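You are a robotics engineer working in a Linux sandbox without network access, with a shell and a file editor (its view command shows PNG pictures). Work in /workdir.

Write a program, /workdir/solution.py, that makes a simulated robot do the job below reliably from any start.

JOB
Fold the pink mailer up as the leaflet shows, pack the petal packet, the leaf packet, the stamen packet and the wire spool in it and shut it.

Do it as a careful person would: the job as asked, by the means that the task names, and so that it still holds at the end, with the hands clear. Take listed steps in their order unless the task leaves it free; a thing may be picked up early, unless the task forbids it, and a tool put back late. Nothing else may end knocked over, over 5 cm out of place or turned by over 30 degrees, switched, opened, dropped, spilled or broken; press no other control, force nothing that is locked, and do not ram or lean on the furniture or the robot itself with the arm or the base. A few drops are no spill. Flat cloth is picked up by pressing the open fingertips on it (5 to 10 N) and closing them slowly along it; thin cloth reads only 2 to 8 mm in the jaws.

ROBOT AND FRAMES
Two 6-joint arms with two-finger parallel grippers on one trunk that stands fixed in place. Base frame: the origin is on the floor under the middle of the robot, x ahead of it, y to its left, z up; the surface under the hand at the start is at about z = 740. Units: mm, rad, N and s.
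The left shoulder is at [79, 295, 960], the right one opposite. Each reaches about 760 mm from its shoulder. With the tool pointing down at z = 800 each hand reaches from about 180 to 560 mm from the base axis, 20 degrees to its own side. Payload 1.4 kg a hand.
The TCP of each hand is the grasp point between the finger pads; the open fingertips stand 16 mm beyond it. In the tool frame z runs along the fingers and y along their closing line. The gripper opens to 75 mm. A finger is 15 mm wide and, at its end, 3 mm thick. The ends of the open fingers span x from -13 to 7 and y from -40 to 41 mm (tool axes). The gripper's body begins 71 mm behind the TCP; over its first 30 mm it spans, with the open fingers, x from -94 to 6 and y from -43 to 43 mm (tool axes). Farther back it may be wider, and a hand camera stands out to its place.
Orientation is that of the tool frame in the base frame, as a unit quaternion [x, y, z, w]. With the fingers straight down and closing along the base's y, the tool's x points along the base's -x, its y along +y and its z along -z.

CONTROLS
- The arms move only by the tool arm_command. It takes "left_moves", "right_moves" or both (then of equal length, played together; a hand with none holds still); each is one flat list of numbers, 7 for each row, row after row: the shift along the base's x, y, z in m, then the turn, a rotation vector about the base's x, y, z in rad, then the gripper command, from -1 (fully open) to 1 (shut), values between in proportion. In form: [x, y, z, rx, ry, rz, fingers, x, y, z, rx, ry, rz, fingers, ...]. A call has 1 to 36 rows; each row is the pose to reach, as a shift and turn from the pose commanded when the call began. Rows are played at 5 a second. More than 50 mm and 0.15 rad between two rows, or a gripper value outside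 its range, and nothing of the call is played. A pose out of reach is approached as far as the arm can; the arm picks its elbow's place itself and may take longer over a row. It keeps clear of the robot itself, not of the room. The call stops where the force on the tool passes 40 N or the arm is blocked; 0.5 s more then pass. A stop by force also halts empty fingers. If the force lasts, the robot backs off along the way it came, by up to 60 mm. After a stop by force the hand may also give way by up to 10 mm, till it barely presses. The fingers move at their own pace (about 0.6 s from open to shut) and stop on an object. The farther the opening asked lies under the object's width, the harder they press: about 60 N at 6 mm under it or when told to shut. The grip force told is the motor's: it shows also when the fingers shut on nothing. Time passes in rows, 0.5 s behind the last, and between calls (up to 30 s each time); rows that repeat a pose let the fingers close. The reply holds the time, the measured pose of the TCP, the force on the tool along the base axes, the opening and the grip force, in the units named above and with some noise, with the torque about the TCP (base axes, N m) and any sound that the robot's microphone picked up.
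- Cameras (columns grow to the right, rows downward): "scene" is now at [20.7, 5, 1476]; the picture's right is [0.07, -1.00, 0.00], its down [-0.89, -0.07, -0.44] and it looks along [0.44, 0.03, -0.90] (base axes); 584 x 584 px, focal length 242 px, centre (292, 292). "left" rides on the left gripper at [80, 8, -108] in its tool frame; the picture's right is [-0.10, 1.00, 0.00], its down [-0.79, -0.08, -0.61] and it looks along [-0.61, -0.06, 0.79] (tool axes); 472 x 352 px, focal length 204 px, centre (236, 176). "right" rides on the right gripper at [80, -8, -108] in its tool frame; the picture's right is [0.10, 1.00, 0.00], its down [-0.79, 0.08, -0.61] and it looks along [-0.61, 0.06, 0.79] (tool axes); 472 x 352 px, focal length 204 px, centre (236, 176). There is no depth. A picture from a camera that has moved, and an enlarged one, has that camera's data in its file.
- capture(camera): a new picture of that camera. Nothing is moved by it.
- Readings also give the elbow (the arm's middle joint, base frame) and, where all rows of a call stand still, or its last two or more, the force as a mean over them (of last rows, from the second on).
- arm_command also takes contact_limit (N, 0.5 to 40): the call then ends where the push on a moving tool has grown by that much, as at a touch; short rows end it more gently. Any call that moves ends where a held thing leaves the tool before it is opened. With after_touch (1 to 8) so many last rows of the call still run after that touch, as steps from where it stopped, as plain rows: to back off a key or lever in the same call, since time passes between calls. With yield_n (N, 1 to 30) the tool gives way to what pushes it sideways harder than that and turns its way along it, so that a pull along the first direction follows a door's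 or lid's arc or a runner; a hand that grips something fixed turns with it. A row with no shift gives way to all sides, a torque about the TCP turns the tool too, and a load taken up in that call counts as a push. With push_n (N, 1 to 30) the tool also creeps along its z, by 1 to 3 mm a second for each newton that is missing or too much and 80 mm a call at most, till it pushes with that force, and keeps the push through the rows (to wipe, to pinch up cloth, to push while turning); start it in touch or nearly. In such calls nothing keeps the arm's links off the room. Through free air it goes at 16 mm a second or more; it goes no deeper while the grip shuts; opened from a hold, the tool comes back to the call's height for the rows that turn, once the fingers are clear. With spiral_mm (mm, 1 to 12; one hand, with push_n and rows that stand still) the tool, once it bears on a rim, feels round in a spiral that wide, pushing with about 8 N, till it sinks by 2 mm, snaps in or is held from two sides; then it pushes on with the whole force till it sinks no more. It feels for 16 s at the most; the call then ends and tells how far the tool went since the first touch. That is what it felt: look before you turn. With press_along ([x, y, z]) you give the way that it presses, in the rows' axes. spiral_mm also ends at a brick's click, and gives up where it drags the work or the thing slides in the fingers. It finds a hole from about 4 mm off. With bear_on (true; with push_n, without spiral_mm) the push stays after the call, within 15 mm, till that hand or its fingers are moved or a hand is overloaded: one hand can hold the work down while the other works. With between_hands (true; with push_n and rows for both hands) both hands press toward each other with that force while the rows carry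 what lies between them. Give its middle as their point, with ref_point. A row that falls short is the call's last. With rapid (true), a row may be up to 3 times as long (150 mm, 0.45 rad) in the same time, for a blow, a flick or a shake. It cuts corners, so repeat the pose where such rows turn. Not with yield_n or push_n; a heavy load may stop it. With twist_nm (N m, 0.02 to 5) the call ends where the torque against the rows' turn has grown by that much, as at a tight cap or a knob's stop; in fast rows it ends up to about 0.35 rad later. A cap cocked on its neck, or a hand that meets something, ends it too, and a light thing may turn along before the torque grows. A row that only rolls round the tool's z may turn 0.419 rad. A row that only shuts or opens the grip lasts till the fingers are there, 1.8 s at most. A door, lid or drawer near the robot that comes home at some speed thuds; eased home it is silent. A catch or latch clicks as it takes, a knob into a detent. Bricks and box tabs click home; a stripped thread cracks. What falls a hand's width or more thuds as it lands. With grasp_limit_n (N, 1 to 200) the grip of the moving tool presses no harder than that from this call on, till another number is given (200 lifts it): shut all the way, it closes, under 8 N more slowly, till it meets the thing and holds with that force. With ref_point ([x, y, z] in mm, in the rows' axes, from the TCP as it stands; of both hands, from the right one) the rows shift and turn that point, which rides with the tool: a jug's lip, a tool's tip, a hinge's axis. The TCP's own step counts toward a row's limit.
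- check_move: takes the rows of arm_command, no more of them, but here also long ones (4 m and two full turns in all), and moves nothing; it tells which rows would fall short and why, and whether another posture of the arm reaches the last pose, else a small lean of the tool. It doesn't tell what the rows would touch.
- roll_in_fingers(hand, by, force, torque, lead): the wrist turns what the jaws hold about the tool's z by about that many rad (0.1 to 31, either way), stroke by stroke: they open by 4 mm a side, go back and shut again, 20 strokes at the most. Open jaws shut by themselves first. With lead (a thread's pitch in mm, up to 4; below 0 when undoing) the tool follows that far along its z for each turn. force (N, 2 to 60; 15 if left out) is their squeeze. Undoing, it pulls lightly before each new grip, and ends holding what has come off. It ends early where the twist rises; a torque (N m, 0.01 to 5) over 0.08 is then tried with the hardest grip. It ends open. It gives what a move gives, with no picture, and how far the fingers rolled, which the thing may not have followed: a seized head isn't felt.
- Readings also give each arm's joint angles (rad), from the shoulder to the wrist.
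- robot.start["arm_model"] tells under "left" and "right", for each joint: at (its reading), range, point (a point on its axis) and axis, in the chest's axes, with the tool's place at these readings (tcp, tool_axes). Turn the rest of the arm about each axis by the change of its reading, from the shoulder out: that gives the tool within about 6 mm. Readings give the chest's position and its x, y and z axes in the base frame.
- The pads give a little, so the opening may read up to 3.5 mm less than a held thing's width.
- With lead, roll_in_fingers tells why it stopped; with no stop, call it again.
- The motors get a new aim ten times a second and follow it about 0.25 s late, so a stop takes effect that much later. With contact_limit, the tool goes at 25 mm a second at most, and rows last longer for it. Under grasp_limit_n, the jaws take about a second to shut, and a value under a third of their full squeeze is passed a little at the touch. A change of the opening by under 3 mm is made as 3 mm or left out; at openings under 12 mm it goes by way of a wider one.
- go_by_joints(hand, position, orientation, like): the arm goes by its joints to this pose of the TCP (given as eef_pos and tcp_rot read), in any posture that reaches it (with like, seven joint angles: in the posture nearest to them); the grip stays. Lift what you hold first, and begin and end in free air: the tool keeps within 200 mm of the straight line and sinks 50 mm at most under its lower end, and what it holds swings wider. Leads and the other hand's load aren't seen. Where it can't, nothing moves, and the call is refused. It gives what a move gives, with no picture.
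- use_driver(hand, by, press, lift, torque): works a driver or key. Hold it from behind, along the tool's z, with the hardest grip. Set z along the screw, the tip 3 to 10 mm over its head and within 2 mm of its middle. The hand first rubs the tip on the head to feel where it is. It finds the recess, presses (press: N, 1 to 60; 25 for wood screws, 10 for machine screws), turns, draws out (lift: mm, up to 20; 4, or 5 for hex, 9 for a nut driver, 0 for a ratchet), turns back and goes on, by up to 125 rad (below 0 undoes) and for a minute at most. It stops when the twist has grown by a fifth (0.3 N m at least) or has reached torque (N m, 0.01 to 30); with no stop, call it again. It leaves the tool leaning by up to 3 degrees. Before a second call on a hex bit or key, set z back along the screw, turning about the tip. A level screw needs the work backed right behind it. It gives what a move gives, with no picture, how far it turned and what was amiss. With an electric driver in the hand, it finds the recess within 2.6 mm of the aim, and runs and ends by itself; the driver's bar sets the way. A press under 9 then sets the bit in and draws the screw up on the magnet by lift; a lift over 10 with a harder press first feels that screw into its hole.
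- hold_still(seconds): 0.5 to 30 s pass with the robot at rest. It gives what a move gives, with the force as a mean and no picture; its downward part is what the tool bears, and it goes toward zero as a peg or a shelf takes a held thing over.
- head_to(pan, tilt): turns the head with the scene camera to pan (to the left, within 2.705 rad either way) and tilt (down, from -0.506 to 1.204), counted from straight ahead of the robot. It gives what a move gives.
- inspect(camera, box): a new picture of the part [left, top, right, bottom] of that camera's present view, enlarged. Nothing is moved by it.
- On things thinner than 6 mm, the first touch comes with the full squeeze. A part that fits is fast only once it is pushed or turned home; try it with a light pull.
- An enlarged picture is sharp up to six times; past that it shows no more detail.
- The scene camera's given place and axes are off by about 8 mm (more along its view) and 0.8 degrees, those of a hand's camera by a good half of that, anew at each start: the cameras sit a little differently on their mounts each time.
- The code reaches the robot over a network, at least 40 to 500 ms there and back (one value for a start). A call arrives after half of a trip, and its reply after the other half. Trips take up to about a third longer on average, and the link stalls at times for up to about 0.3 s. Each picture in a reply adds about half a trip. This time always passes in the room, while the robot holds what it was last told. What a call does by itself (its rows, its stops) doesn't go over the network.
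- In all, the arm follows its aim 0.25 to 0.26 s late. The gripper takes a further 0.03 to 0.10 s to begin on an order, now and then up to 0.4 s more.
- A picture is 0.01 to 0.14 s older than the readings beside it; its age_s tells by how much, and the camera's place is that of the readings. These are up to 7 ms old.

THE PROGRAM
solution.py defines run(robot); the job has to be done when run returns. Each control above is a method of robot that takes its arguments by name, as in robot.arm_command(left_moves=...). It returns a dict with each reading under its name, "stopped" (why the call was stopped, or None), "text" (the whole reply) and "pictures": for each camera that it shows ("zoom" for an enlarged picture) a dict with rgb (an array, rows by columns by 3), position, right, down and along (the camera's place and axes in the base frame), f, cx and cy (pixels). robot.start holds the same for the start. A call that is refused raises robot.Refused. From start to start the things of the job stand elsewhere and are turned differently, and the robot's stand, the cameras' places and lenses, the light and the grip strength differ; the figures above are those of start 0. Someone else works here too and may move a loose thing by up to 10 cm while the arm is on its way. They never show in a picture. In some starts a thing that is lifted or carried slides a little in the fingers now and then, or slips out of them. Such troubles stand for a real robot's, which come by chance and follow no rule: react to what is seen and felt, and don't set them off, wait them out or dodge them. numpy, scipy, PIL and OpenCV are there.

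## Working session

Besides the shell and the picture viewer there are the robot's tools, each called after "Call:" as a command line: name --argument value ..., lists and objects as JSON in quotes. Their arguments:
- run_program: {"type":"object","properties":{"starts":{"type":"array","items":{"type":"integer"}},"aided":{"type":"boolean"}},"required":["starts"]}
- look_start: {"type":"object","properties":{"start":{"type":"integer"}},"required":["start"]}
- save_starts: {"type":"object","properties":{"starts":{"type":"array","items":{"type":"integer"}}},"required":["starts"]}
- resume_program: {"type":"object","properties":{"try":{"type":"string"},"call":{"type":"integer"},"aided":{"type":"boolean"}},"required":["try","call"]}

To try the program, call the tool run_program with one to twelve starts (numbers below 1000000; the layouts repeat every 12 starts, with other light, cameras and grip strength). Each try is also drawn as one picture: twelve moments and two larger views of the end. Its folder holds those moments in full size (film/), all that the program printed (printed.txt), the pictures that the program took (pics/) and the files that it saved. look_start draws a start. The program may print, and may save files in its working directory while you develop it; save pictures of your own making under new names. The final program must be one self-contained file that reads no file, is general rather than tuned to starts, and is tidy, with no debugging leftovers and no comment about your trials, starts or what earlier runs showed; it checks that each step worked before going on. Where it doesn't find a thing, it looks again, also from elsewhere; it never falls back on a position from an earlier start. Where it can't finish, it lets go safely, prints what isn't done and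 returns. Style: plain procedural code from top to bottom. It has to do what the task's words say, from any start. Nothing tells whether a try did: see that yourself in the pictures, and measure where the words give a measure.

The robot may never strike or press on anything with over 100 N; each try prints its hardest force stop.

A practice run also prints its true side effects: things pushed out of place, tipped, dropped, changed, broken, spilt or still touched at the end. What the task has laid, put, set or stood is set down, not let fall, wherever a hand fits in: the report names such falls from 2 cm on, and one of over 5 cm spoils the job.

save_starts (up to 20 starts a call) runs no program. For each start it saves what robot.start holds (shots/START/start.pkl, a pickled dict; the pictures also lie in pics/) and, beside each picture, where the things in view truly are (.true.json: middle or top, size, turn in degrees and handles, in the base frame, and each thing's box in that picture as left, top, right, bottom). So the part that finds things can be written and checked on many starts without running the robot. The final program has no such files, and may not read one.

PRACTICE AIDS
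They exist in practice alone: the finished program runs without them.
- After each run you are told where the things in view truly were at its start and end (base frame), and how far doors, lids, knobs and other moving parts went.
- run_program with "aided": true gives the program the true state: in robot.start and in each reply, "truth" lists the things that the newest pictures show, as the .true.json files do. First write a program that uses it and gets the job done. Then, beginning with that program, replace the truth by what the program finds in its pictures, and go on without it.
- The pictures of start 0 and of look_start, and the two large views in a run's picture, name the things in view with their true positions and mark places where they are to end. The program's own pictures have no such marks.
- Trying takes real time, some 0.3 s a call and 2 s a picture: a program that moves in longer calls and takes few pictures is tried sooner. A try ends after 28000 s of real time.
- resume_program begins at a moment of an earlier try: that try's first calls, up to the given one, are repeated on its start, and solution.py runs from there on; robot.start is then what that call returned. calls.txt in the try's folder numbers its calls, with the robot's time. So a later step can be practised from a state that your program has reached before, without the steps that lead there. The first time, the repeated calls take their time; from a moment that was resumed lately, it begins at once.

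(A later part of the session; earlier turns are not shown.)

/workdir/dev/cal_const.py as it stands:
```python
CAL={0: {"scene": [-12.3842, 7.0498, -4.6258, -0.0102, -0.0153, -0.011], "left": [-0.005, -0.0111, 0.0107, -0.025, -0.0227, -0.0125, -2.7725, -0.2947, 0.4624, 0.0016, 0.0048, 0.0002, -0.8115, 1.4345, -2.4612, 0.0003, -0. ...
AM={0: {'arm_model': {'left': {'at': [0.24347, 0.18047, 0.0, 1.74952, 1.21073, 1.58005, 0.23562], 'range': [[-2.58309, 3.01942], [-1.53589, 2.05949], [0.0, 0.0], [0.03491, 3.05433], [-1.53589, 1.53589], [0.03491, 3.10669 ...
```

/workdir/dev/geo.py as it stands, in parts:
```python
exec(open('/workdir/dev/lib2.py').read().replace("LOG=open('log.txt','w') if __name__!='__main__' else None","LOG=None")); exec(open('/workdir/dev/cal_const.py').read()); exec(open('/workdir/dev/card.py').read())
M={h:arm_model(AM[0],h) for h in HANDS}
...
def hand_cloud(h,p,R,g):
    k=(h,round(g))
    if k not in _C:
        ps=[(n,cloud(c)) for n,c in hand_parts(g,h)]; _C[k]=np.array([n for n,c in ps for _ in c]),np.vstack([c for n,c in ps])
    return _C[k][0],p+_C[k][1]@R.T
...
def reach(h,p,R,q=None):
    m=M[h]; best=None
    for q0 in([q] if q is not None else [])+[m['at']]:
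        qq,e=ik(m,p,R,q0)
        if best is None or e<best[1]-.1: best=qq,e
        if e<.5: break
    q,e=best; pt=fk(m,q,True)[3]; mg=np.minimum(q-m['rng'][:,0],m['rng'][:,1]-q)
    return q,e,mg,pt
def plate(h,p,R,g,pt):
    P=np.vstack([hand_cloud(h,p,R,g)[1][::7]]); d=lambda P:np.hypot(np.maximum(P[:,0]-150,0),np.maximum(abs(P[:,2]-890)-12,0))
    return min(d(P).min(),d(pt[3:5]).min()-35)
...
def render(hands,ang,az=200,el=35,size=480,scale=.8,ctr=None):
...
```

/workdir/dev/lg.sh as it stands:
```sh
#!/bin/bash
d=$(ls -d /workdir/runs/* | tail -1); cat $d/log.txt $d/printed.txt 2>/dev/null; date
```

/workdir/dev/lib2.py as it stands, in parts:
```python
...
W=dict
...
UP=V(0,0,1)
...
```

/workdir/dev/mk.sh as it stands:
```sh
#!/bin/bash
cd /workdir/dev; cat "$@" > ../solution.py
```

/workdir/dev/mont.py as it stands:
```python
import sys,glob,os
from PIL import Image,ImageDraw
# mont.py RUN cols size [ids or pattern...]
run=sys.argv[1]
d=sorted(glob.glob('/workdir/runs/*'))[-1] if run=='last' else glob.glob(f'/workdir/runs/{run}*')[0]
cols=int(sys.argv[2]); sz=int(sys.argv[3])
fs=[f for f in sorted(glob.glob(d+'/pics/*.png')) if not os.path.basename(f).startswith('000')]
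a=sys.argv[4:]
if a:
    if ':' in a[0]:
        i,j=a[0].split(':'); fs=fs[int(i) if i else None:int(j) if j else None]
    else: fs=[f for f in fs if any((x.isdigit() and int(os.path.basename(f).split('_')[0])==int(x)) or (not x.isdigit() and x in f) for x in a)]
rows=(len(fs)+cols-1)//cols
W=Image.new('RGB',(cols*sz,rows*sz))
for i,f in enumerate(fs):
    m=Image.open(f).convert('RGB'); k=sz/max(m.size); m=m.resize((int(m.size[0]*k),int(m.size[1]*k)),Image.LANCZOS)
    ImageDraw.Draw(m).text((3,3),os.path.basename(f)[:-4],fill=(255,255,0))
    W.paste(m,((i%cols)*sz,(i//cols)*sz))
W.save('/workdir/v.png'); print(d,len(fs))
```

```bash
cd /workdir/dev
cat > lib3.py <<'E'
import numpy as np, cv2
from scipy.spatial.transform import Rotation as Rot
np.set_printoptions(precision=1, suppress=True, linewidth=200)
TABLE=740.0
TIP=np.array([0,0,16.0]); UP=np.array([0,0,1.0])
HANDS=('left','right'); SIDE={'left':1,'right':-1}; OTHER={'left':'right','right':'left'}
KP=np.array([80,80,80,10,10,10.])
BAND=np.array([5.5,20,14.5,12,12,11.5])/1000
BIAS=np.array([0,-2,-2,0,0,0])/1000
FLEX=0.125/KP; BACK=-0.0017
J6=[0,1,3,4,5,6]
S={}; W=dict
LOG=open('log.txt','w') if __name__!='__main__' else None
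def log(*a): print(*a,file=LOG,flush=True)
def V(*a): return np.array(a,float)
def unit(v): v=np.asarray(v,float); return v/np.linalg.norm(v)
def wrap(a,period=360): return (a+period/2)%period-period/2
def rodr(a,t):
    K=np.array([[0,-a[2],a[1]],[a[2],0,-a[0]],[-a[1],a[0],0]]); return np.eye(3)+np.sin(t)*K+(1-np.cos(t))*K@K
def rot(axis,deg): return rodr(unit(axis),np.radians(deg))
def rvec(R): return Rot.from_matrix(R).as_rotvec()
def cs(deg): return V(np.cos(np.radians(deg)),np.sin(np.radians(deg)),0)
def frame(z,y):
    z=unit(z); y=np.asarray(y,float); y=unit(y-z*(y@z)); return np.column_stack([np.cross(y,z),y,z])
def hand(az=0,lean_to=0,lean=0):
    return rot(cs(lean_to+90),lean)@rot(UP,az)@np.diag([-1.,1,-1])
def arm_model(start,h):
    m=start['arm_model'][h]
    return dict(at=np.array(m['at'])[J6],rng=np.clip(np.array(m['range'])[J6]+[.06,-.06],[[-9],[-9],[.3],[-9],[-9],[-9]],9),pt=np.array(m['point'])[J6]+[0,0,960.],
                ax=np.array([unit(m['axis'][j]) for j in J6]),tcp=np.array(m['tcp'])+[0,0,960.],R=Rot.from_matrix(np.array(m['tool_axes']).T).as_matrix())
def fk(m,q,jac=False):
    R=np.eye(3); t=np.zeros(3); ax=[]; pt=[]
    for j in range(6):
        ax.append(R@m['ax'][j]); pt.append(R@m['pt'][j]+t)
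        Rj=rodr(m['ax'][j],q[j]-m['at'][j])
        t=t+R@(m['pt'][j]-Rj@m['pt'][j]); R=R@Rj
    Rt=R@m['R']; p=R@m['tcp']+t+Rt@TIP
    if not jac: return p,Rt
    ax=np.array(ax); pt=np.array(pt)
    return p,Rt,np.vstack([np.cross(ax,p-pt).T,ax.T]),pt
def ik(m,p,R,q):
    """Joint angles for a tip pose; at a joint limit the hand's lean gives way before its place does."""
    q=np.array(q,float); w=V(1,1,1,40,40,40); lo,hi=m['rng'].T
    for _ in range(80):
        pp,RR,J,_=fk(m,q,True)
        e=np.r_[p-pp,rvec(R@RR.T)]*w; J=J*w[:,None]; pull=J.T@e
        J=J*~(((q<=lo)&(pull<0))|((q>=hi)&(pull>0)))
        d=np.linalg.solve(J.T@J+(1+e@e/20)*np.eye(6),J.T@e)
        if np.abs(d).max()<2e-5: break
        q=np.clip(q+d*min(1,0.3/np.abs(d).max()),lo,hi)
    return q,np.linalg.norm(e[:3]),np.degrees(np.linalg.norm(e[3:])/40)
def solve(h,p,R):
    m=S[h]['t']; tries=[]
    for roll in(0,-1.5,1.5):
        tries.append(ik(m,p,R,V(m['at'][0],.3,1.6,1.0,1.57,roll)))
        if tries[-1][1]+tries[-1][2]<.2: break
    return min(tries,key=lambda t:t[1]+t[2])
def grav(m,q):
    p,R,J,pt=fk(m,q,True); ax=J[3:].T
    com=np.array([(pt[1]+pt[2])/2,(pt[2]+pt[3])/2,(pt[3]+pt[4])/2,(pt[4]+pt[5])/2,pt[5]+R@[0,0,45]]); w=np.array([1.4,1.0,.45,.4,.75])*9.81/1000
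    arm=np.array([(w[max(j-1,0):,None]*(com[max(j-1,0):]-pt[j])).sum(0) for j in range(6)])
    return ax[:,1]*arm[:,0]-ax[:,0]*arm[:,1]
def true_model(m,x):
    x=np.array(x); Rb=Rot.from_rotvec(x[15:18]).as_matrix(); o=m['pt'][0]
    return dict(at=m['at']-x[:6],rng=m['rng'],pt=(m['pt']-o)@Rb.T+o+x[12:15],ax=m['ax']@Rb.T,tcp=Rb@(m['tcp']-o)+o+x[12:15],R=Rb@m['R'])
def read(h):
    R=Rot.from_quat(S['last'][h+'_tcp_rot']).as_matrix()
    return np.array(S['last'][h+'_eef_pos'])+R@TIP,R
def joints(h): return np.array(S['last'][h+'_joint angles'])[J6]
def link_angles(h):
    a=S[h]; q=joints(h); return q+FLEX*grav(a['m'],q)+BACK*a['s']
def where(h): return fk(S[h]['t'],link_angles(h))
def set_cal(h,x):
    a=S[h]; a['t']=true_model(a['m'],x); a['x']=np.array(x); a['qd']=link_angles(h); a['p'],a['R']=where(h)
def init(robot,model=None):
    S['robot']=robot; S['last']=robot.start
    for h in HANDS:
        S[h]=dict(m=arm_model(model or robot.start,h),qc=joints(h),cmd=read(h),g=robot.start[h+'_opening'],F=V(0,0,0),at=V(0,0,0),s=np.zeros(6),off=np.zeros(6))
        set_cal(h,np.zeros(18))
def expand(h,way,speed):
    a=S[h]; out=[]; p0,R0,g0,F0,q,at=a['p'],a['R'],a['g'],a['F'],a['qd'],a['at']
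    for w in way:
        p,R,g,F=np.asarray(w.get('p',p0),float)+w.get('by',0),w.get('R',R0),w.get('g',g0),np.asarray(w.get('F',F0),float)
        at=np.asarray(w.get('at',at),float); rv=rvec(R@R0.T); sp=w.get('v',speed); q0=q
        turn=np.linalg.norm(rv)
        if w.get('swing'): q1=solve(h,p,R)[0]; turn=max(turn,np.abs(q1-q0).max()); a['off']=np.zeros(6)
        n=w.get('n') or int(max(1,np.ceil(np.linalg.norm(p-p0)/sp),np.ceil(turn/min(0.13,sp*0.008))))
        for k in range(1,n+1):
            pk,Rk=p0+(p-p0)*k/n,Rot.from_rotvec(rv*k/n).as_matrix()@R0
            if w.get('swing') and k<n: q=q0+(q1-q0)*k/n; Rk=fk(a['t'],q)[1]
            q,e,er=ik(a['t'],pk,Rk,q)
            if e>2 or er>4 and (k==n or not w.get('swing')): log('UNREACHABLE',h,pk,round(e),round(er),q*10); assert e<25
            out.append(dict(qd=q,p=pk,R=Rk,g=g,at=at,F=F0+(F-F0)*k/n))
        p0,R0,g0,F0=p,R,g,F
    return out
def compensate(h,rows):
    a=S[h]; q=a['qd']; s=a['s'].copy(); m=a['m']
    for r in rows:
        s=np.clip(s+(r['qd']-q)/0.0015,-1,1); q=r['qd']
        J=fk(m,q,True)[2]
        r['s']=s; r['qc']=np.clip(q+a['off']-FLEX*grav(m,q)+s*(BAND-BACK)+BIAS+J.T@np.r_[r['F'],np.cross(r['R']@r['at'],r['F'])]/1000*(1/KP+FLEX),m['rng'][:,0]-0.05,m['rng'][:,1]+0.05)
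def tcp(c): return c[0]-c[1]@TIP
def play(rows,**kw):
    n=max(len(v) for v in rows.values())
    for h in rows: rows[h]+=[dict(rows[h][-1]) for _ in range(n-len(rows[h]))]; compensate(h,rows[h])
    fine={h:[] for h in rows}
    for i in range(n):
        prev={h:(fine[h][-1] if fine[h] else S[h]) for h in rows}; k=1
        for h in rows:
            c=rows[h][i]['cmd']=fk(S[h]['m'],rows[h][i]['qc'])
            k=max(k,np.linalg.norm(tcp(c)-tcp(prev[h]['cmd']))/46,np.linalg.norm(rvec(c[1]@prev[h]['cmd'][1].T))/0.14)
        k=int(np.ceil(k))
        for h in rows:
            for j in range(1,k):
                qc=prev[h]['qc']+(rows[h][i]['qc']-prev[h]['qc'])*j/k
                fine[h].append(dict(rows[h][i],qc=qc,cmd=fk(S[h]['m'],qc)))
            fine[h].append(rows[h][i])
    for i in range(0,len(fine[h]),36):
        args={}
        for h in rows:
            c0=S[h]['cmd']
            args[h+'_moves']=[float(x) for r in fine[h][i:i+36] for x in [*(tcp(r['cmd'])-tcp(c0))/1000,*rvec(r['cmd'][1]@c0[1].T),np.clip(1-2*r['g']/75,-1,1)]]
        if 'dry' in S: S['dry']({h:fine[h][i:i+36] for h in rows})
        r=S['last']=S['robot'].arm_command(**args,**kw); S['calls']=S.get('calls',0)+1
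        for h in rows: S[h].update(fine[h][i:i+36][-1])
        extra=[l for l in r['text'].splitlines() if not l.startswith(('time_s','left_','right_','chest','head pan','left joints','right joints'))]
        if extra: log('NOTE',r['time_s'],extra)
    return r
def move(ways,speed=30,**kw):
    return play({h:expand(h,w if isinstance(w,list) else [w],speed) for h,w in ways.items()},**kw)
def settle(*hands,tol=1.0):
    for _ in range(3):
        todo=[h for h in hands if np.linalg.norm(where(h)[0]-fk(S[h]['t'],S[h]['qd'])[0])>tol]
        if 'dbg' in S: log('   settle',[where(h)[0]-S[h]['p'] for h in hands])
        if not todo: return
        for h in todo:
            a=S[h]; e=a['qd']-link_angles(h); big=np.abs(e)>0.0012
            a['off']=a['off']+np.clip(e,-.015,.015)*(big&(e*a['s']>0)); a['s']=np.where(big,np.sign(e),a['s'])
        move({h:W(n=1) for h in todo})
def force(h):
    a=S[h]; q=joints(h); J=fk(a['m'],q,True)[2][:3]/1000
    w=1/(KP*BAND)
    return np.linalg.lstsq(J.T*w[:,None],(a['qc']-a['off']-BIAS-a['s']*BAND-q)*KP*w,rcond=None)[0]
def proj(c,P):
    d=np.asarray(P,float)-c['position']; z=d@c['along']
    return np.stack([c['cx']+c['f']*(d@c['right'])/z,c['cy']+c['f']*(d@c['down'])/z],-1)
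def B(X,Y,Z=0.):
    x,y,a=S['box']; return V(x+X*np.cos(a)-Y*np.sin(a),y+X*np.sin(a)+Y*np.cos(a),TABLE+Z)
def D(X,Y,Z=0.): return B(X,Y,Z)-B(0,0,0)
def unB(p): return V(*[(p-B(0,0))@D(*e) for e in np.eye(3)])
def psi(): return wrap(np.degrees(S['box'][2])+90)
def H(h,az=0,lean_to=0,lean=0):
    """hand() in the mailer's frame, written for the left hand and mirrored for the right."""
    return hand(psi()+SIDE[h]*az,psi()+SIDE[h]*lean_to,lean)
def P(h,out,Y,Z=0.):
    """A point of the mailer's frame, `out` mm toward this hand's own side."""
    return B(-SIDE[h]*out,Y,Z)
def sync(h):
    a=S[h]; p,R=read(h)
    r=S['last']=S['robot'].go_by_joints(hand=h,position=[float(v) for v in p-R@TIP],orientation=Rot.from_matrix(R).as_quat().tolist(),like=S['last'][h+'_joint angles'])
    a['cmd']=(p,R); a['qc']=ik(a['m'],p,R,joints(h))[0]; a['s']=np.zeros(6); a['off']=np.zeros(6); a['F']=V(0,0,0); set_cal(h,a['x'])
E
cat > devlib.py <<'E'
SHORT={'front wall':'front','back wall':'back','lid':'lid','tuck flap':'tuck'}
for _s,_k in(('left','L'),('right','R')):
    SHORT.update({_s+' outer wall':'outer'+_k,_s+' wall top':'top'+_k,_s+' inner wall':'inner'+_k,_s+' front ear':'frontear'+_k,_s+' back ear':'backear'+_k,_s+' lid wing':'wing'+_k})
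def st(tag='',*hands):
    r=S['last']
    if 'dry' in S: S['mark'](tag); return
    for h in hands:
        p,R=where(h); a=S[h]
        log(tag,h[0],'at',unB(p),'err',unB(p)-unB(a['p']),'rot%.0f'%np.degrees(np.linalg.norm(rvec(R@a['R'].T))),'F',unB(B(0,0)+force(h)),'op',r[h+'_opening'])
    angles(r,'' if hands else tag)
def angles(r,tag=''):
    d={SHORT.get(t['name'].replace('pink mailer ',''),t['name']):round(t['now']) for t in r.get('truth',[]) if 'now' in t}
    old=S.setdefault('shown',{}); ch={k:v for k,v in d.items() if abs(v-old.get(k,0))>1}; old.update(ch)
    b=[(t['centre'],t['yaw'],t['tilt']) for t in r.get('truth',[]) if t['name']=='pink mailer']
    log('   ',tag,' '.join('%s=%d'%kv for kv in ch.items()),b if b!=S.get('shownb') else ''); S['shownb']=b
    return d
def zoom(P,mm):
    if 'dry' in S: return {}
    if 'scene' not in S: S['scene']=S['robot'].start['pictures'].get('scene') or S['robot'].capture(camera='scene')['pictures']['scene']
    c=S['scene']
    u,v=proj(c,P); s=mm*c['f']/np.linalg.norm(np.asarray(P)-c['position'])/2
    return S['robot'].inspect(camera='scene',box=[int(u-s),int(v-s),int(u+s),int(v+s)])
def look(tag='',mm=560,**expect):
    if 'dry' in S: S['ang'].update(expect); return
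    r=zoom(B(0,40,20),mm); S['ang'].update(angles(r,'LOOK %s call %d t=%.0f'%(tag,S.get('calls',0),r.get('time_s',0))))
    for t in r.get('truth',[]):
        if t['name']=='pink mailer': S['box']=[t['centre'][0],t['centre'][1],np.radians(t['yaw'])]
def setup(robot,s=0,box=(365,81,-89),**ang):
    init(robot,AM[s]); S['box']=[box[0],box[1],np.radians(box[2])]; S['ang']=ang
    for h in HANDS: set_cal(h,CAL[s][h])
    if robot.start['time_s']>0:
        for h in HANDS: sync(h)
E
cat > dry.py <<'E'
# dry run of ../solution.py: python3 dry.py [tags to render...]
import sys,pickle
src=open('/workdir/solution.py').read(); exec(src)
g=open('/workdir/dev/geo.py').read().split('\n',1)[1]; exec(g)
class Fake:
    def __init__(s):
        s.start=pickle.load(open('/workdir/shots/0/start.pkl','rb')); s.r={k:v for k,v in s.start.items() if k!='pictures'}; s.r['text']=''; s.t=0; s.n=0
    def arm_command(s,**kw): s.n+=1; return s.r
    def hold_still(s,seconds): s.t+=seconds; return s.r
rb=Fake(); worst={}; ims=[]
def dry(rows):
    for h,rs in rows.items():
        r=rs[-1]; a=S[h]; q=r['qd']-FLEX*grav(a['m'],r['qd'])-BACK*r['s']; p,R=fk(a['m'],q)
        rb.r[h+'_joint angles']=list(np.insert(q,2,0)); rb.r[h+'_eef_pos']=p-R@TIP; rb.r[h+'_tcp_rot']=Rot.from_matrix(R).as_quat(); rb.r[h+'_opening']=r['g']
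    rb.t+=len(rs)*.2+.8
    for i in range(len(rs)):
        cur={h:(rows[h][i] if h in rows else S[h]) for h in HANDS}; cl={}
        for h in HANDS:
            r=cur[h]; p,R=fk(S[h]['t'],r['qd']); N,Pp=hand_cloud(h,p,R,r['g']); pt=fk(S[h]['t'],r['qd'],True)[3]; cl[h]=(Pp[::25],pt)
            if h not in rows: continue
            d=plate(h,p,R,r['g'],pt)
            if d<15: worst[h[0]+' plate']=min(worst.get(h[0]+' plate',99),round(d))
            for k,v in clear(h,p,R,r['g'],r.get('ang'),lim=2).items():
                if 'tip' not in k: worst[h[0]+' '+k]=min(worst.get(h[0]+' '+k,99),v)
        d=np.linalg.norm(cl['left'][0][:,None]-cl['right'][0],axis=2).min()
        if d<40: worst['hands']=min(worst.get('hands',99),round(d))
def mark(tag):
    print(tag,'t=%.0f n=%d'%(rb.t,rb.n),dict(worst)); worst.clear()
    if str(tag) in sys.argv[1:]:
        hs=[(h,*fk(S[h]['t'],S[h]['qd']),S[h]['g']) for h in HANDS]
        ims.append(np.vstack([render(hs,S['ang'],180,55,size=400,scale=.7),render(hs,S['ang'],90,10,size=400,scale=.7)]))
S['dry']=dry; S['mark']=mark
_e=expand
def expand(h,way,speed):
    out=[]; a=S[h]; keep={k:a[k] for k in('p','R','g','F','qd','at')}
    for w in way:
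        rs=_e(h,[w],speed)
        for r in rs:
            if 'ang' in w and r is rs[-1]: last=r['ang']={**S['ang'],**w['ang']}
            elif 'ang' in w: r['ang']={'skip':1}
        a.update({k:rs[-1][k] for k in keep}); out+=rs
    a.update(keep); return out
_c=clear
def clear(h,p,R,g,ang=None,lim=8): return {} if ang and 'skip' in ang else _c(h,p,R,g,ang,lim)
run(rb); mark('end')
if ims: cv2.imwrite('/workdir/v.png',np.hstack(ims))
E
sed -i 's/qq,e=ik(m,p,R,q0)/qq,e,er=ik(m,p,R,q0); e+=er/; s#dev/lib2.py#dev/lib3.py#' geo.py
cat > steps.py <<'E'
def rest(*hands):
    move({h:W(p=V(300,SIDE[h]*330,900),R=hand(),F=(0,0,0),swing=1) for h in hands or HANDS},speed=40)
def rise(h,z):
    """Way point straight above the hand's present place."""
    return W(p=V(*S[h]['p'][:2],max(S[h]['p'][2],TABLE+z)))
def slide_blank(goal):
    """Press two fingertips on the card and carry it to the pose `goal`, by 50 degrees at the most."""
    start=np.array(S['box']); turn=np.clip(wrap(np.degrees(goal[2]-start[2])),-50,50); yaw=start[2]+np.radians(turn)
    pivot=V(0,45,0); c0=B(*pivot); c1=V(goal[0],goal[1],TABLE)+rodr(UP,goal[2])@pivot
    upright=S['ang'].get('back',0)>30
    spot={h:(P(h,150,-5,3) if upright else B(0,15,3)+SIDE[h]*100*cs(90-turn/2)) for h in HANDS}
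    R={h:hand(0,SIDE[h]*135,22) for h in HANDS}
    move({h:[W(p=spot[h]+UP*60,R=R[h],g=0,swing=1),W(p=spot[h]+UP*8)] for h in HANDS}); settle(*HANDS,tol=2)
    path={h:[c0+(c1-c0)*t+rot(UP,turn*t)@(spot[h]-c0) for t in np.linspace(0,1,9)] for h in HANDS}
    n=int(max(np.linalg.norm(path[h][1]-path[h][0]) for h in HANDS)/12)+1
    move({h:[W(p=spot[h],n=2),W(F=-UP*3.5,n=2)]+[W(p=b,F=-UP*3.5+1.6*unit(b-a+1e-6),n=n) for a,b in zip(path[h],path[h][1:])]+[W(n=1)] for h in HANDS}); st('slid',*HANDS)
    move({h:[W(F=(0,0,0),n=2),W(by=UP*50,v=20)] for h in HANDS})
    if 'dry' in S: S['box']=[*(c1-rodr(UP,yaw)@pivot)[:2],yaw]
def place_blank(x,y,lid):
    goal=V(x,y,np.radians(lid-90))
    for _ in range(6):
        if np.linalg.norm(goal[:2]-S['box'][:2])<15 and abs(wrap(psi()-lid))<5: return
        slide_blank(goal); rest(); look('placed')
def roll_up(h,edge,out,L,amax,side=0,press=18,squeeze=10,name=None):
    """Pin the card with one finger, catch a flap's edge with the other and roll the hand so that the flap rises."""
    R0=frame(-UP,out); sg=1 if R0[:,0]@cs(-SIDE[h]*225)>0 else -1; R0=frame(-UP,out*sg); R0=R0@rot([0,1,0],-side); ax=np.cross(out,UP)
    A=edge+out*(5-75)+UP*(3+5*np.sin(np.radians(side)))
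    def pose(a,g=75):
        R=rot(ax,a)@R0; return W(p=A+R[:,1]*sg*g/2,R=R)
    w=pose(-2.3)
    move({h:[W(p=w['p']+UP*60,R=w['R'],g=75,swing=1),W(p=w['p']+UP*10,v=20)]}); settle(h)
    move({h:[W(p=w['p'],n=2),W(F=-UP*press,at=[0,-sg*15,0],n=3),W(n=1)]},grasp_limit_n=squeeze); st('down',h)
    move({h:[W(pose(-2.3,70),g=0,n=6)]}); st('shut',h)
    g=S['last'][h+'_opening'] if 'dry' not in S else 70; d=g-L; way=[]
    for t in np.linspace(0,amax,int(amax/7)+1)[1:]:
        e=L*cs(t)+V(d,0,0)
        way.append(W(pose(np.degrees(np.arctan2(e[1],e[0]))-2.3,np.linalg.norm(e)),at=[0,-sg*36,0],n=1,ang={name:t}))
    k=len(way)//2
    move({h:way[:k]}); st('half',h)
    move({h:way[k:]+[W(n=10,ang={name:t})]}); st('top',h)
    move({h:[W(g=75,F=[0,0,0],n=4,ang={name:amax/2}),W(by=S[h]['R']@[0,0,-35],ang={name:amax/3}),W(by=UP*50,ang={name:amax/3})]}); st('released')
E
cat > e9.py <<'E'
def run(robot):
    setup(robot); S['dbg']=1
    rest(); look('start')
    place_blank(385,-10,12); st('placed')
    h='left'
    roll_up(h,B(-112,115.5),D(0,1),59,70,side=0,name='back'); rest(h); look('K',back=35)
    roll_up(h,B(-40,-118),D(0,-1),61.5,42,side=30,name='front'); rest(h); look('F',front=12)
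E
./mk.sh lib3.py cal_const.py card.py devlib.py steps.py e9.py; python3 dry.py top
```

```text
   settle [array([-0.2,  0. , -0.1]), array([-0.2, -0.1, -0.1])]
slid t=11 n=3 {}
placed t=15 n=5 {}
   settle [array([-0.2,  0.1, -0. ])]
down t=21 n=7 {}
shut t=23 n=8 {}
half t=25 n=9 {}
top t=28 n=10 {}
released t=31 n=11 {'l base/fing': 1, 'l outerL/fing': -20}
   settle [array([-0.1,  0.1, -0.1])]
down t=41 n=14 {}
shut t=43 n=15 {}
half t=44 n=16 {}
top t=48 n=17 {}
released t=50 n=18 {}
end t=53 n=19 {}
```

```bash
cd /workdir/dev; python3 - <<'E'
s=open('steps.py').read()
s=s.replace("W(g=75,F=[0,0,0],n=4,ang={name:amax/2})","W(by=S[h]['R'][:,1]*sg*((75-np.linalg.norm(e))/2+3),g=75,F=[0,0,0],n=4,ang={name:amax/2})")
open('steps.py','w').write(s)
E
./mk.sh lib3.py cal_const.py card.py devlib.py steps.py e9.py; python3 dry.py | grep rele
```

```text
released t=31 n=11 {}
released t=50 n=18 {}
```

Call:
run_program --starts '[0]' --aided true

```text
start 0: the program ran to its end; ended at 83 s after 40 calls; force stops 0; side effects: none; picture: runs/014_start0/film.png
truly, at the start (base frame, mm): pink mailer middle [365.0, 81.0, 741.0], turned -89.0 degrees; petal packet middle [385.0, 404.0, 749.0], turned -99.0 degrees; pink mailer inside top [369.0, 81.0, 743.0], turned -89.0 degrees; leaf packet middle [489.0, 312.0, 748.0], turned 140.0 degrees; stamen packet middle [276.0, -341.0, 748.0], turned 123.0 degrees; wire spool middle [445.0, -329.0, 748.0], turned -89.0 degrees; pink mailer left outer wall middle [362.0, 211.0, 741.0], turned to -0.0 degrees (shut 90.0, open 0.0); pink mailer left wall top middle [361.0, 246.0, 741.0], turned to 0.0 degrees (shut 90.0, open 0.0); pink mailer left front ear middle [276.0, 199.0, 741.0], turned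 to -0.0 degrees (shut 90.0, open 0.0); pink mailer left inner wall middle [361.0, 280.0, 741.0], turned to 0.0 degrees (shut 90.0, open 0.0); pink mailer left back ear middle [449.0, 203.0, 741.0], turned to 0.0 degrees (shut 90.0, open 0.0); pink mailer right front ear middle [282.0, -41.0, 741.0], turned to -0.0 degrees (shut 90.0, open 0.0); pink mailer front wall middle [278.0, 79.0, 741.0], turned to 0.0 degrees (shut 90.0, open 0.0); pink mailer right wall top middle [369.0, -84.0, 741.0], turned to 0.0 degrees (shut 90.0, open 0.0); pink mailer right outer wall middle [368.0, -49.0, 741.0], turned to -0.0 degrees (shut 90.0, open 0.0); pink mailer right inner wall middle [370.0, -118.0, 741.0], turned to 0.0 degrees (shut 90.0, open 0.0)
truly, at the end (base frame, mm): pink mailer middle [380.0, -3.0, 742.0], turned -78.0 degrees; petal packet middle [385.0, 404.0, 749.0], turned -99.0 degrees; pink mailer inside top [384.0, -2.0, 743.0], turned -78.0 degrees; leaf packet middle [489.0, 312.0, 748.0], turned 140.0 degrees; stamen packet middle [276.0, -341.0, 748.0], turned 123.0 degrees; wire spool middle [445.0, -329.0, 748.0], turned -89.0 degrees; pink mailer left inner wall middle [340.0, 192.0, 742.0], turned to -0.0 degrees (shut 90.0, open 0.0); pink mailer left wall top middle [347.0, 159.0, 742.0], turned to 0.1 degrees (shut 90.0, open 0.0); pink mailer right inner wall middle [420.0, -198.0, 742.0], turned to -0.0 degrees (shut 90.0, open 0.0); pink mailer right front ear middle [320.0, -138.0, 744.0], turned to 0.0 degrees (shut 90.0, open 0.0); pink mailer right wall top middle [414.0, -164.0, 742.0], turned to -0.0 degrees (shut 90.0, open 0.0); pink mailer left outer wall middle [354.0, 125.0, 742.0], turned to 0.2 degrees (shut 90.0, open 0.0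); pink mailer left front ear middle [271.0, 97.0, 744.0], turned to 0.4 degrees (shut 90.0, open 0.0); pink mailer right outer wall middle [406.0, -130.0, 742.0], turned to 0.2 degrees (shut 90.0, open 0.0); pink mailer left back ear middle [441.0, 132.0, 742.0], turned to 0.2 degrees (shut 90.0, open 0.0); pink mailer left lid wing middle [529.0, 140.0, 742.0], turned to 1.2 degrees (shut 90.0, open 0.0)
truly, parts that move: pink mailer left outer wall turns from 90 (shut) to 0 (open) degrees: -0 at the start, -0 to 0.7 on the way, 0.2 at the end; pink mailer left wall top turns from 90 (shut) to 0 (open) degrees: 0 at the start, 0 to 0.2 on the way, 0.1 at the end; pink mailer left front ear turns from 90 (shut) to 0 (open) degrees: -0 at the start, -0 to 0.4 on the way, 0.4 at the end; pink mailer left inner wall turns from 90 (shut) to 0 (open) degrees: 0 at the start, 0 to 0 on the way, -0 at the end; pink mailer left back ear turns from 90 (shut) to 0 (open) degrees: 0 at the start, 0 to 0.2 on the way, 0.2 at the end; pink mailer right front ear turns from 90 (shut) to 0 (open) degrees: -0 at the start, -0 to -0 on the way, 0 at the end; pink mailer front wall turns from 90 (shut) to 0 (open) degrees: 0 at the start, 0 to 22.1 on the way, 4.2 at the end; pink mailer right wall top turns from 90 (shut) to 0 (open) degrees: 0 at the start, 0 to 0.1 on the way, -0 at the end
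```

```bash
cd /workdir; dev/lg.sh | cut -c1-200
```

```text
    LOOK start call 1 t=0  [([365.0, 81.0, 741.0], -89.0, 0)]
   settle [array([-5. , -1. , -3.4]), array([-9.8, -5.5, -6. ])]
   settle [array([-1.9, -0.7, -2. ]), array([-0.5,  0.6, -2.2])]
   settle [array([ 1.8, -1.4,  1. ]), array([3.8, 2.7, 3.3])]
slid l at [-25.3  25.5   1.4] err [-14.1   0.2  -1.6] rot3 F [ 5.6  1.  -9.1] op 0.0
slid r at [195.3  41.3   2.5] err [ 7.2  0.3 -0.5] rot1 F [-0.   0.9 -5.2] op 0.0
      [([380.0, 15.0, 741.0], -81.0, 0)]
    LOOK placed call 8 t=0  [([380.0, 10.0, 742.0], -81.0, 0)]
   settle [array([-6.9, -1.2, -4.3]), array([-6.5, -3.5, -4.9])]
   settle [array([ 0. , -1.4, -1.7]), array([4.8, 1.8, 2.4])]
   settle [array([ 3.1, -1.3,  0.3]), array([2.1, 2.1, 0.6])]
slid l at [-84.7  28.8   3.6] err [-5.3 -1.   0.6] rot1 F [ 3.1 -0.1 -5.7] op 0.0
slid r at [117.8   0.9   2.1] err [-1.1 -2.9 -0.9] rot1 F [ 2.   0.9 -3.3] op 0.0
      [([385.0, -3.0, 741.0], -78.0, 0)]
    LOOK placed call 15 t=0  
    placed  
   settle [array([-2.9, -3.2, -0.8])]
   settle [array([ 1.7,  0.2, -3.3])]
   settle [array([ 0.6, -0.5, -3. ])]
down l at [-110.9   80.    -1.9] err [ 1.1 -2.9 -3.4] rot1 F [  0.1   1.3 -17. ] op 74.2
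      [([384.0, -4.0, 741.0], -78.0, 0)]
shut l at [-110.3   80.6   -2. ] err [ 1.7  0.2 -3.6] rot1 F [  0.3   1.1 -16.3] op 72.4
      [([385.0, -4.0, 742.0], -78.0, 0)]
half l at [-111.2   67.1   11.6] err [ 0.8 -9.9 -7.1] rot2 F [ -0.6   1.1 -14.3] op 54.3
      
top l at [-110.8   46.2    0.9] err [  1.2 -17.2 -29.2] rot7 F [ -2.6  -0.8 -12.1] op 0.0
      [([387.0, -3.0, 741.0], -79.0, 0)]
    released  [([386.0, -3.0, 741.0], -79.0, 0)]
    LOOK K call 25 t=0  
   settle [array([-4.9,  6.2, -5.5])]
   settle [array([-0.9, -0.4, -2.1])]
   settle [array([ 2. , -1. ,  2.3])]
down l at [-50.5 -90.6  -1. ] err [-10.5  -5.2  -5. ] rot2 F [  0.1  -1.2 -17.8] op 74.6
      
shut l at [-49.1 -89.1   0.2] err [-9.1 -6.1 -3.9] rot3 F [  0.6  -0.8 -18.2] op 66.8
      [([385.0, -4.0, 741.0], -79.0, 0)]
half l at [-47.4 -83.7  12.5] err [-7.4 -4.  -2.8] rot2 F [ -0.5  -1.2 -13.2] op 66.1
     front=22 
top l at [-47.7 -60.8   2.8] err [ -7.7  13.5 -22.2] rot5 F [ -0.2  -2.2 -12.5] op 0.0
     front=4 [([380.0, -3.0, 742.0], -78.0, 0)]
    released  
    LOOK F call 35 t=0  
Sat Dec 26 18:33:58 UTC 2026
```

```bash
cd /workdir/dev; grep -n inspect ../runs/014_start0/calls.txt; cat > e10.py <<'E'
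def tipzoom(h):
    c=S.setdefault('cam'+h,None)
    uv=[]
    R=np.array([[-0.10,1,0],[-.79,-.08,-.61],[-.61,-.06,.79]]); d=R@(V(0,0,16)-V(80,8,-108)); u,v=236+204*d[0]/d[2],176+204*d[1]/d[2]
    return S['robot'].inspect(camera=h,box=[int(u-70),int(v-35),int(u+70),int(v+35)])
def je(tag,h='left'):
    a=S[h]; log(tag,'err',where(h)[0]-a['p'],'e*s',np.round((a['qd']-link_angles(h))*1000*np.sign(a['s']+1e-9)),'s',a['s'],'off',np.round(a['off']*1000))
def run(robot):
    setup(robot,box=(385,-3,-78)); h='left'
    for v,end in((30,30),(30,4),(12,4)):
      for p,R in((B(-100,60,20),hand(90)),(B(-100,-60,20),hand(0,135,30))):
        move({h:[W(p=p+UP*60,R=R,swing=1),W(p=p+UP*12,v=v),W(p=p,v=end)]}); je((v,end))
    for k in range(3):
        a=S[h]; e=a['qd']-link_angles(h); a['off']=a['off']+e; move({h:W(n=1)}); je('int')
    def roll(edge,out,L,press,squeeze):
        R0=frame(-UP,out); sg=1 if R0[:,0]@cs(135)>0 else -1; R0=frame(-UP,out*sg); ax=np.cross(out,UP); A=edge+out*(5-75)+UP*3
        def pose(a,g=75):
            R=rot(ax,a)@R0; return W(p=A+R[:,1]*sg*g/2,R=R)
        w=pose(-2.3)
        move({h:[W(p=w['p']+UP*60,R=w['R'],g=75,swing=1),W(p=w['p']+UP*15,v=20),W(p=w['p']+UP*4,v=4)]}); je('hover')
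        move({h:[W(p=w['p'],n=2),W(F=-UP*press,at=[0,-sg*15,0],n=3),W(n=1)]},grasp_limit_n=squeeze); st('down',h); tipzoom(h)
        move({h:[W(pose(-2.3,70),g=0,n=6)]}); st('shut',h); log(S['last'][h+'_finger_force']); tipzoom(h)
        g=S['last'][h+'_opening']; d=g-L
        for t in(6,12,20,28,36,44):
            e=L*cs(t)+V(d,0,0)
            move({h:[W(pose(np.degrees(np.arctan2(e[1],e[0]))-2.3,np.linalg.norm(e)),at=[0,-sg*36,0],n=1)]}); st(t,h); tipzoom(h)
            if S['last'][h+'_opening']<g-15: break
        move({h:[W(by=S[h]['R'][:,1]*sg*((75-np.linalg.norm(e))/2+3),g=75,F=[0,0,0],n=4),W(by=S[h]['R']@[0,0,-35]),W(by=UP*50)]}); st('released')
    roll(B(-112,115.5),D(0,1),59,22,15)
E
./mk.sh lib3.py cal_const.py card.py devlib.py steps.py e10.py
```

```text
2:2 2.7 s inspect
10:10 19.6 s inspect
18:18 35.1 s inspect
29:29 59.4 s inspect
40:40 82.8 s inspect
```

Call:
resume_program --try "014_start0" --call 18 --aided true

```text
start 0: the program ran to its end; ended at 84 s after 19 calls; force stops 0; side effects: none; picture: runs/015_start0/film.png
truly, at the start (base frame, mm): pink mailer middle [365.0, 81.0, 741.0], turned -89.0 degrees; petal packet middle [385.0, 404.0, 749.0], turned -99.0 degrees; pink mailer inside top [369.0, 81.0, 743.0], turned -89.0 degrees; leaf packet middle [489.0, 312.0, 748.0], turned 140.0 degrees; stamen packet middle [276.0, -341.0, 748.0], turned 123.0 degrees; wire spool middle [445.0, -329.0, 748.0], turned -89.0 degrees; pink mailer left outer wall middle [362.0, 211.0, 741.0], turned to -0.0 degrees (shut 90.0, open 0.0); pink mailer left wall top middle [361.0, 246.0, 741.0], turned to 0.0 degrees (shut 90.0, open 0.0); pink mailer left front ear middle [276.0, 199.0, 741.0], turned to -0.0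 degrees (shut 90.0, open 0.0); pink mailer left inner wall middle [361.0, 280.0, 741.0], turned to 0.0 degrees (shut 90.0, open 0.0); pink mailer left back ear middle [449.0, 203.0, 741.0], turned to 0.0 degrees (shut 90.0, open 0.0); pink mailer right front ear middle [282.0, -41.0, 741.0], turned to -0.0 degrees (shut 90.0, open 0.0); pink mailer front wall middle [278.0, 79.0, 741.0], turned to 0.0 degrees (shut 90.0, open 0.0); pink mailer right wall top middle [369.0, -84.0, 741.0], turned to 0.0 degrees (shut 90.0, open 0.0); pink mailer right outer wall middle [368.0, -49.0, 741.0], turned to -0.0 degrees (shut 90.0, open 0.0); pink mailer right inner wall middle [370.0, -118.0, 741.0], turned to 0.0 degrees (shut 90.0, open 0.0)
truly, at the end (base frame, mm): pink mailer middle [385.0, -3.0, 741.0], turned -78.0 degrees; petal packet middle [385.0, 404.0, 749.0], turned -99.0 degrees; pink mailer inside top [389.0, -3.0, 743.0], turned -78.0 degrees; leaf packet middle [489.0, 312.0, 748.0], turned 140.0 degrees; stamen packet middle [276.0, -341.0, 748.0], turned 123.0 degrees; wire spool middle [445.0, -329.0, 748.0], turned -89.0 degrees; pink mailer left back ear middle [446.0, 132.0, 742.0], turned to 0.1 degrees (shut 90.0, open 0.0); pink mailer left lid wing middle [534.0, 140.0, 742.0], turned to 0.0 degrees (shut 90.0, open 0.0); pink mailer left outer wall middle [359.0, 124.0, 742.0], turned to 0.0 degrees (shut 90.0, open 0.0); pink mailer back wall middle [471.0, 14.0, 741.0], turned to -0.0 degrees (shut 90.0, open 0.0); pink mailer left wall top middle [352.0, 158.0, 742.0], turned to 0.0 degrees (shut 90.0, open 0.0); pink mailer lid middle [556.0, 32.0, 742.0], turned to 0.0 degrees (shut 90.0, open 0.0); pink mailer left inner wall middle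 [345.0, 192.0, 742.0], turned to 0.0 degrees (shut 90.0, open 0.0); pink mailer left front ear middle [276.0, 97.0, 742.0], turned to 0.0 degrees (shut 90.0, open 0.0); pink mailer right inner wall middle [425.0, -198.0, 742.0], turned to 0.0 degrees (shut 90.0, open 0.0); pink mailer right front ear middle [324.0, -138.0, 742.0], turned to 0.0 degrees (shut 90.0, open 0.0)
truly, parts that move: pink mailer left outer wall turns from 90 (shut) to 0 (open) degrees: -0 at the start, -0 to -0 on the way, 0 at the end; pink mailer left wall top turns from 90 (shut) to 0 (open) degrees: 0 at the start, 0 to 0 on the way, 0 at the end; pink mailer left front ear turns from 90 (shut) to 0 (open) degrees: -0 at the start, -0 to -0 on the way, 0 at the end; pink mailer left inner wall turns from 90 (shut) to 0 (open) degrees: 0 at the start, 0 to 0 on the way, 0 at the end; pink mailer left back ear turns from 90 (shut) to 0 (open) degrees: 0 at the start, 0 to 0.1 on the way, 0.1 at the end; pink mailer right front ear turns from 90 (shut) to 0 (open) degrees: -0 at the start, -0 to -0 on the way, 0 at the end; pink mailer front wall turns from 90 (shut) to 0 (open) degrees: 0 at the start, 0 to 0.1 on the way, 0.1 at the end; pink mailer right wall top turns from 90 (shut) to 0 (open) degrees: 0 at the start, 0 to 0.1 on the way, 0.1 at the end
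```

```bash
cd /workdir; dev/lg.sh | cut -c1-200;  python3 dev/mont.py last 3 520 -8:
```

```text
(30, 30) err [-4.   1.  -1.2] e*s [ 0.  1. -7.  5. -4.  2.] s [ 1.  1.  1. -1. -1.  1.] off [0. 0. 0. 0. 0. 0.]
NOTE 46.2 ["left hand out of reach, approached as far as the arm can: row 16 (row 16: the arm would meet the robot's body; short by 15.0 mm and 0.0 rad)"]
(30, 30) err [-9.6  5.1 18.9] e*s [ -0.  93.  14. 144.  -4.  -5.] s [ 1.   1.   1.  -1.  -0.2  0.5] off [0. 0. 0. 0. 0. 0.]
(30, 4) err [-0.9 -0.5 25.3] e*s [ 2. 57. 18. 71. -1.  2.] s [-0.2  1.   1.  -1.   1.   1. ] off [0. 0. 0. 0. 0. 0.]
(30, 4) err [-3.5 -0.9 25.8] e*s [ -3. 102.  32. 146.  -8.   2.] s [ 1.   1.   1.  -1.  -0.2  0.5] off [0. 0. 0. 0. 0. 0.]
(12, 4) err [-0.2  0.  27. ] e*s [ 2. 58. 25. 81. -5.  0.] s [-0.2  1.   1.  -1.   1.   1. ] off [0. 0. 0. 0. 0. 0.]
(12, 4) err [-4.5 -0.8 23.8] e*s [ -5.  95.  32. 144.  -8.   6.] s [ 1.   1.   1.  -1.  -0.2  0.5] off [0. 0. 0. 0. 0. 0.]
NOTE 67.0 ["left hand out of reach, approached as far as the arm can: row 1 (row 1: the arm would meet the robot's body; short by 19.0 mm and 0.017 rad)"]
int err [-3.4 -0.7 20.8] e*s [ -3.  84.  25. 121.  -8.   6.] s [ 1.   1.   1.  -1.  -0.2  0.5] off [  -5.   95.   32. -144.    8.    6.]
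NOTE 68.1 ["left hand out of reach, approached as far as the arm can: row 1 (row 1: the arm would meet the robot's body; short by 20.0 mm and 0.017 rad)"]
int err [-4.4 -0.  20. ] e*s [ -3.  84.  20. 116.  -8.   6.] s [ 1.   1.   1.  -1.  -0.2  0.5] off [  -8.  179.   56. -265.   17.   12.]
NOTE 69.2 ["left hand out of reach, approached as far as the arm can: row 1 (row 1: the arm would meet the robot's body; short by 18.0 mm and 0.017 rad)"]
int err [-4.4 -0.  20. ] e*s [ -3.  84.  20. 116.  -8.   6.] s [ 1.   1.   1.  -1.  -0.2  0.5] off [ -11.  264.   76. -381.   25.   17.]
hover err [ 1.4 -8.3 83.5] e*s [ 30.  60. 227. 320. -38.   1.] s [-0.2  1.   1.  -1.   1.  -0.2] off [0. 0. 0. 0. 0. 0.]
down l at [-106.2   70.9   21. ] err [  5.8 -12.1  19.5] rot4 F [ -1.9   4.3 -40.2] op 74.6
      [([385.0, -3.0, 741.0], -78.0, 0)]
shut l at [-103.7   69.4   19.7] err [  8.3 -11.1  18.1] rot4 F [ -1.9   4.5 -40.9] op 41.6
      
0.1
6 l at [-108.6   40.4   34.3] err [  3.4 -25.9  29. ] rot7 F [ -1.8   9.8 -45.2] op 17.6
      
    released  
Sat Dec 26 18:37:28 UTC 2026
/workdir/runs/015_start0 4
```

View /workdir/v.png

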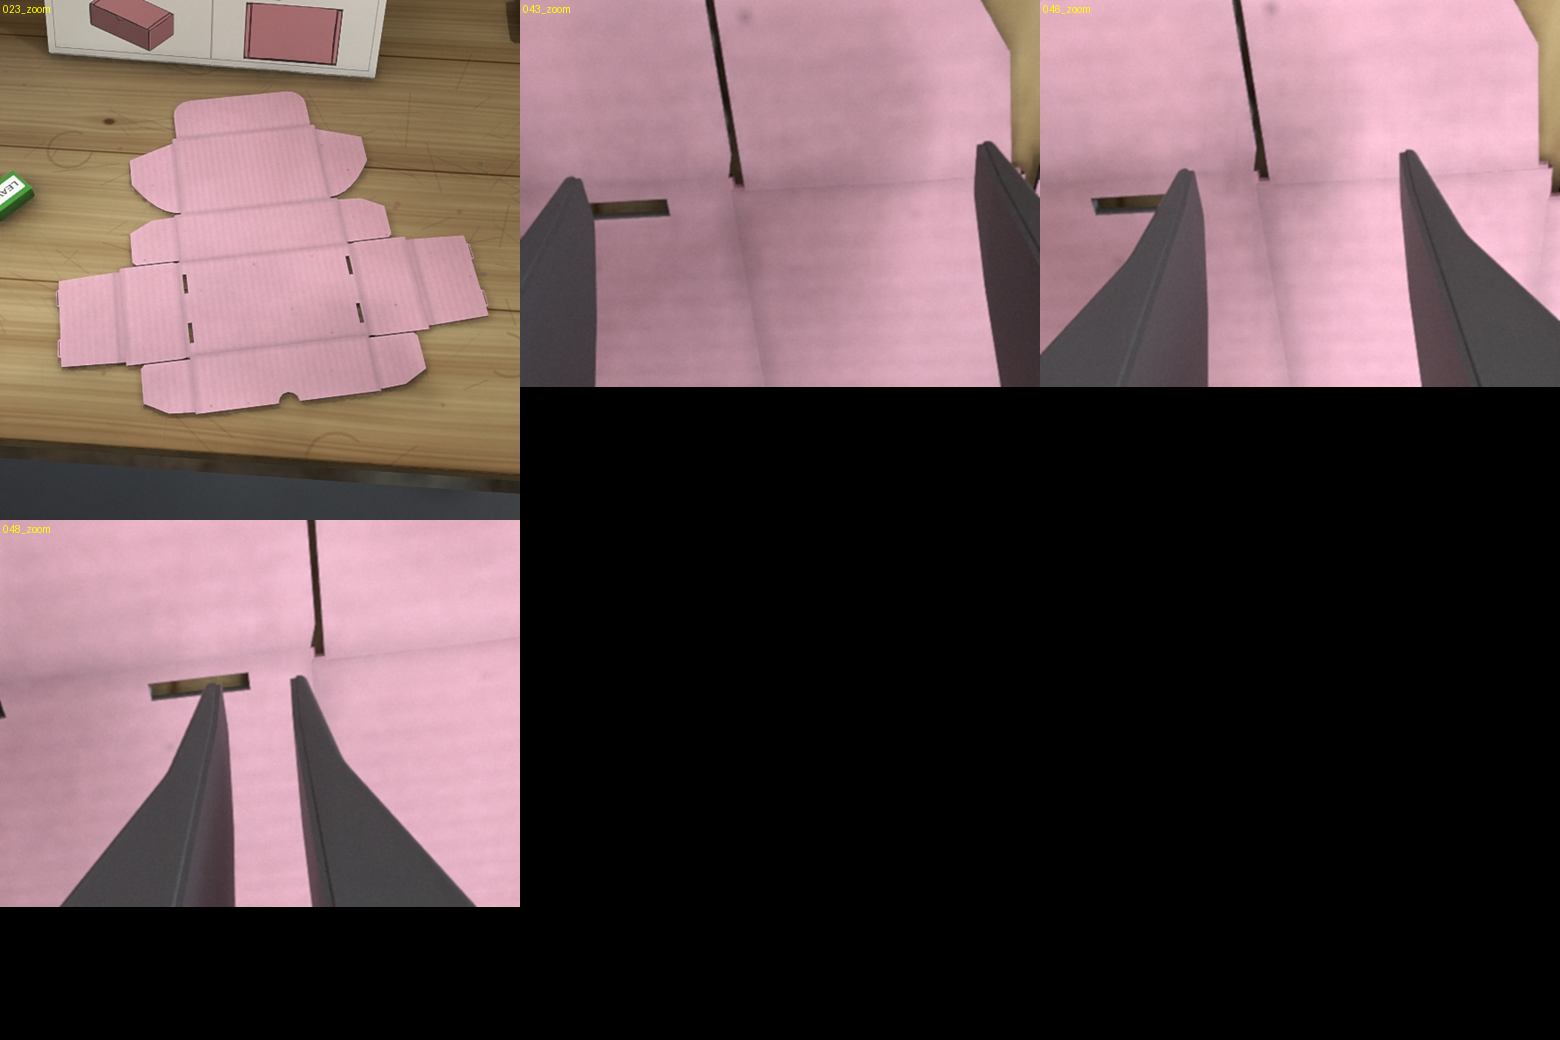

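```bash
cd /workdir/dev; cat > e11.py <<'E'
import re,pickle
def run(robot):
    setup(robot); h='left'; move({'right':W(p=V(350,-380,950))}); out=[]
    for R in(hand(0),hand(-100),hand(50,180,25),hand(0,135,35)):
        for y in(0,150):
            for z in(750,790,830,880):
                c0=S[h]['cmd']; xs=np.arange(380,110,-8.); rows=[]
                for x in xs: rows+=[*(tcp((V(x,y,z),R))-tcp(c0))/1000,*rvec(R@c0[1].T),0.]
                t=robot.check_move(left_moves=[float(v) for v in rows])['text']; out.append((R,y,z,xs,t))
    pickle.dump(out,open('out.pkl','wb'))
E
./mk.sh lib3.py cal_const.py card.py devlib.py steps.py e11.py
```

```text
(no output)
```

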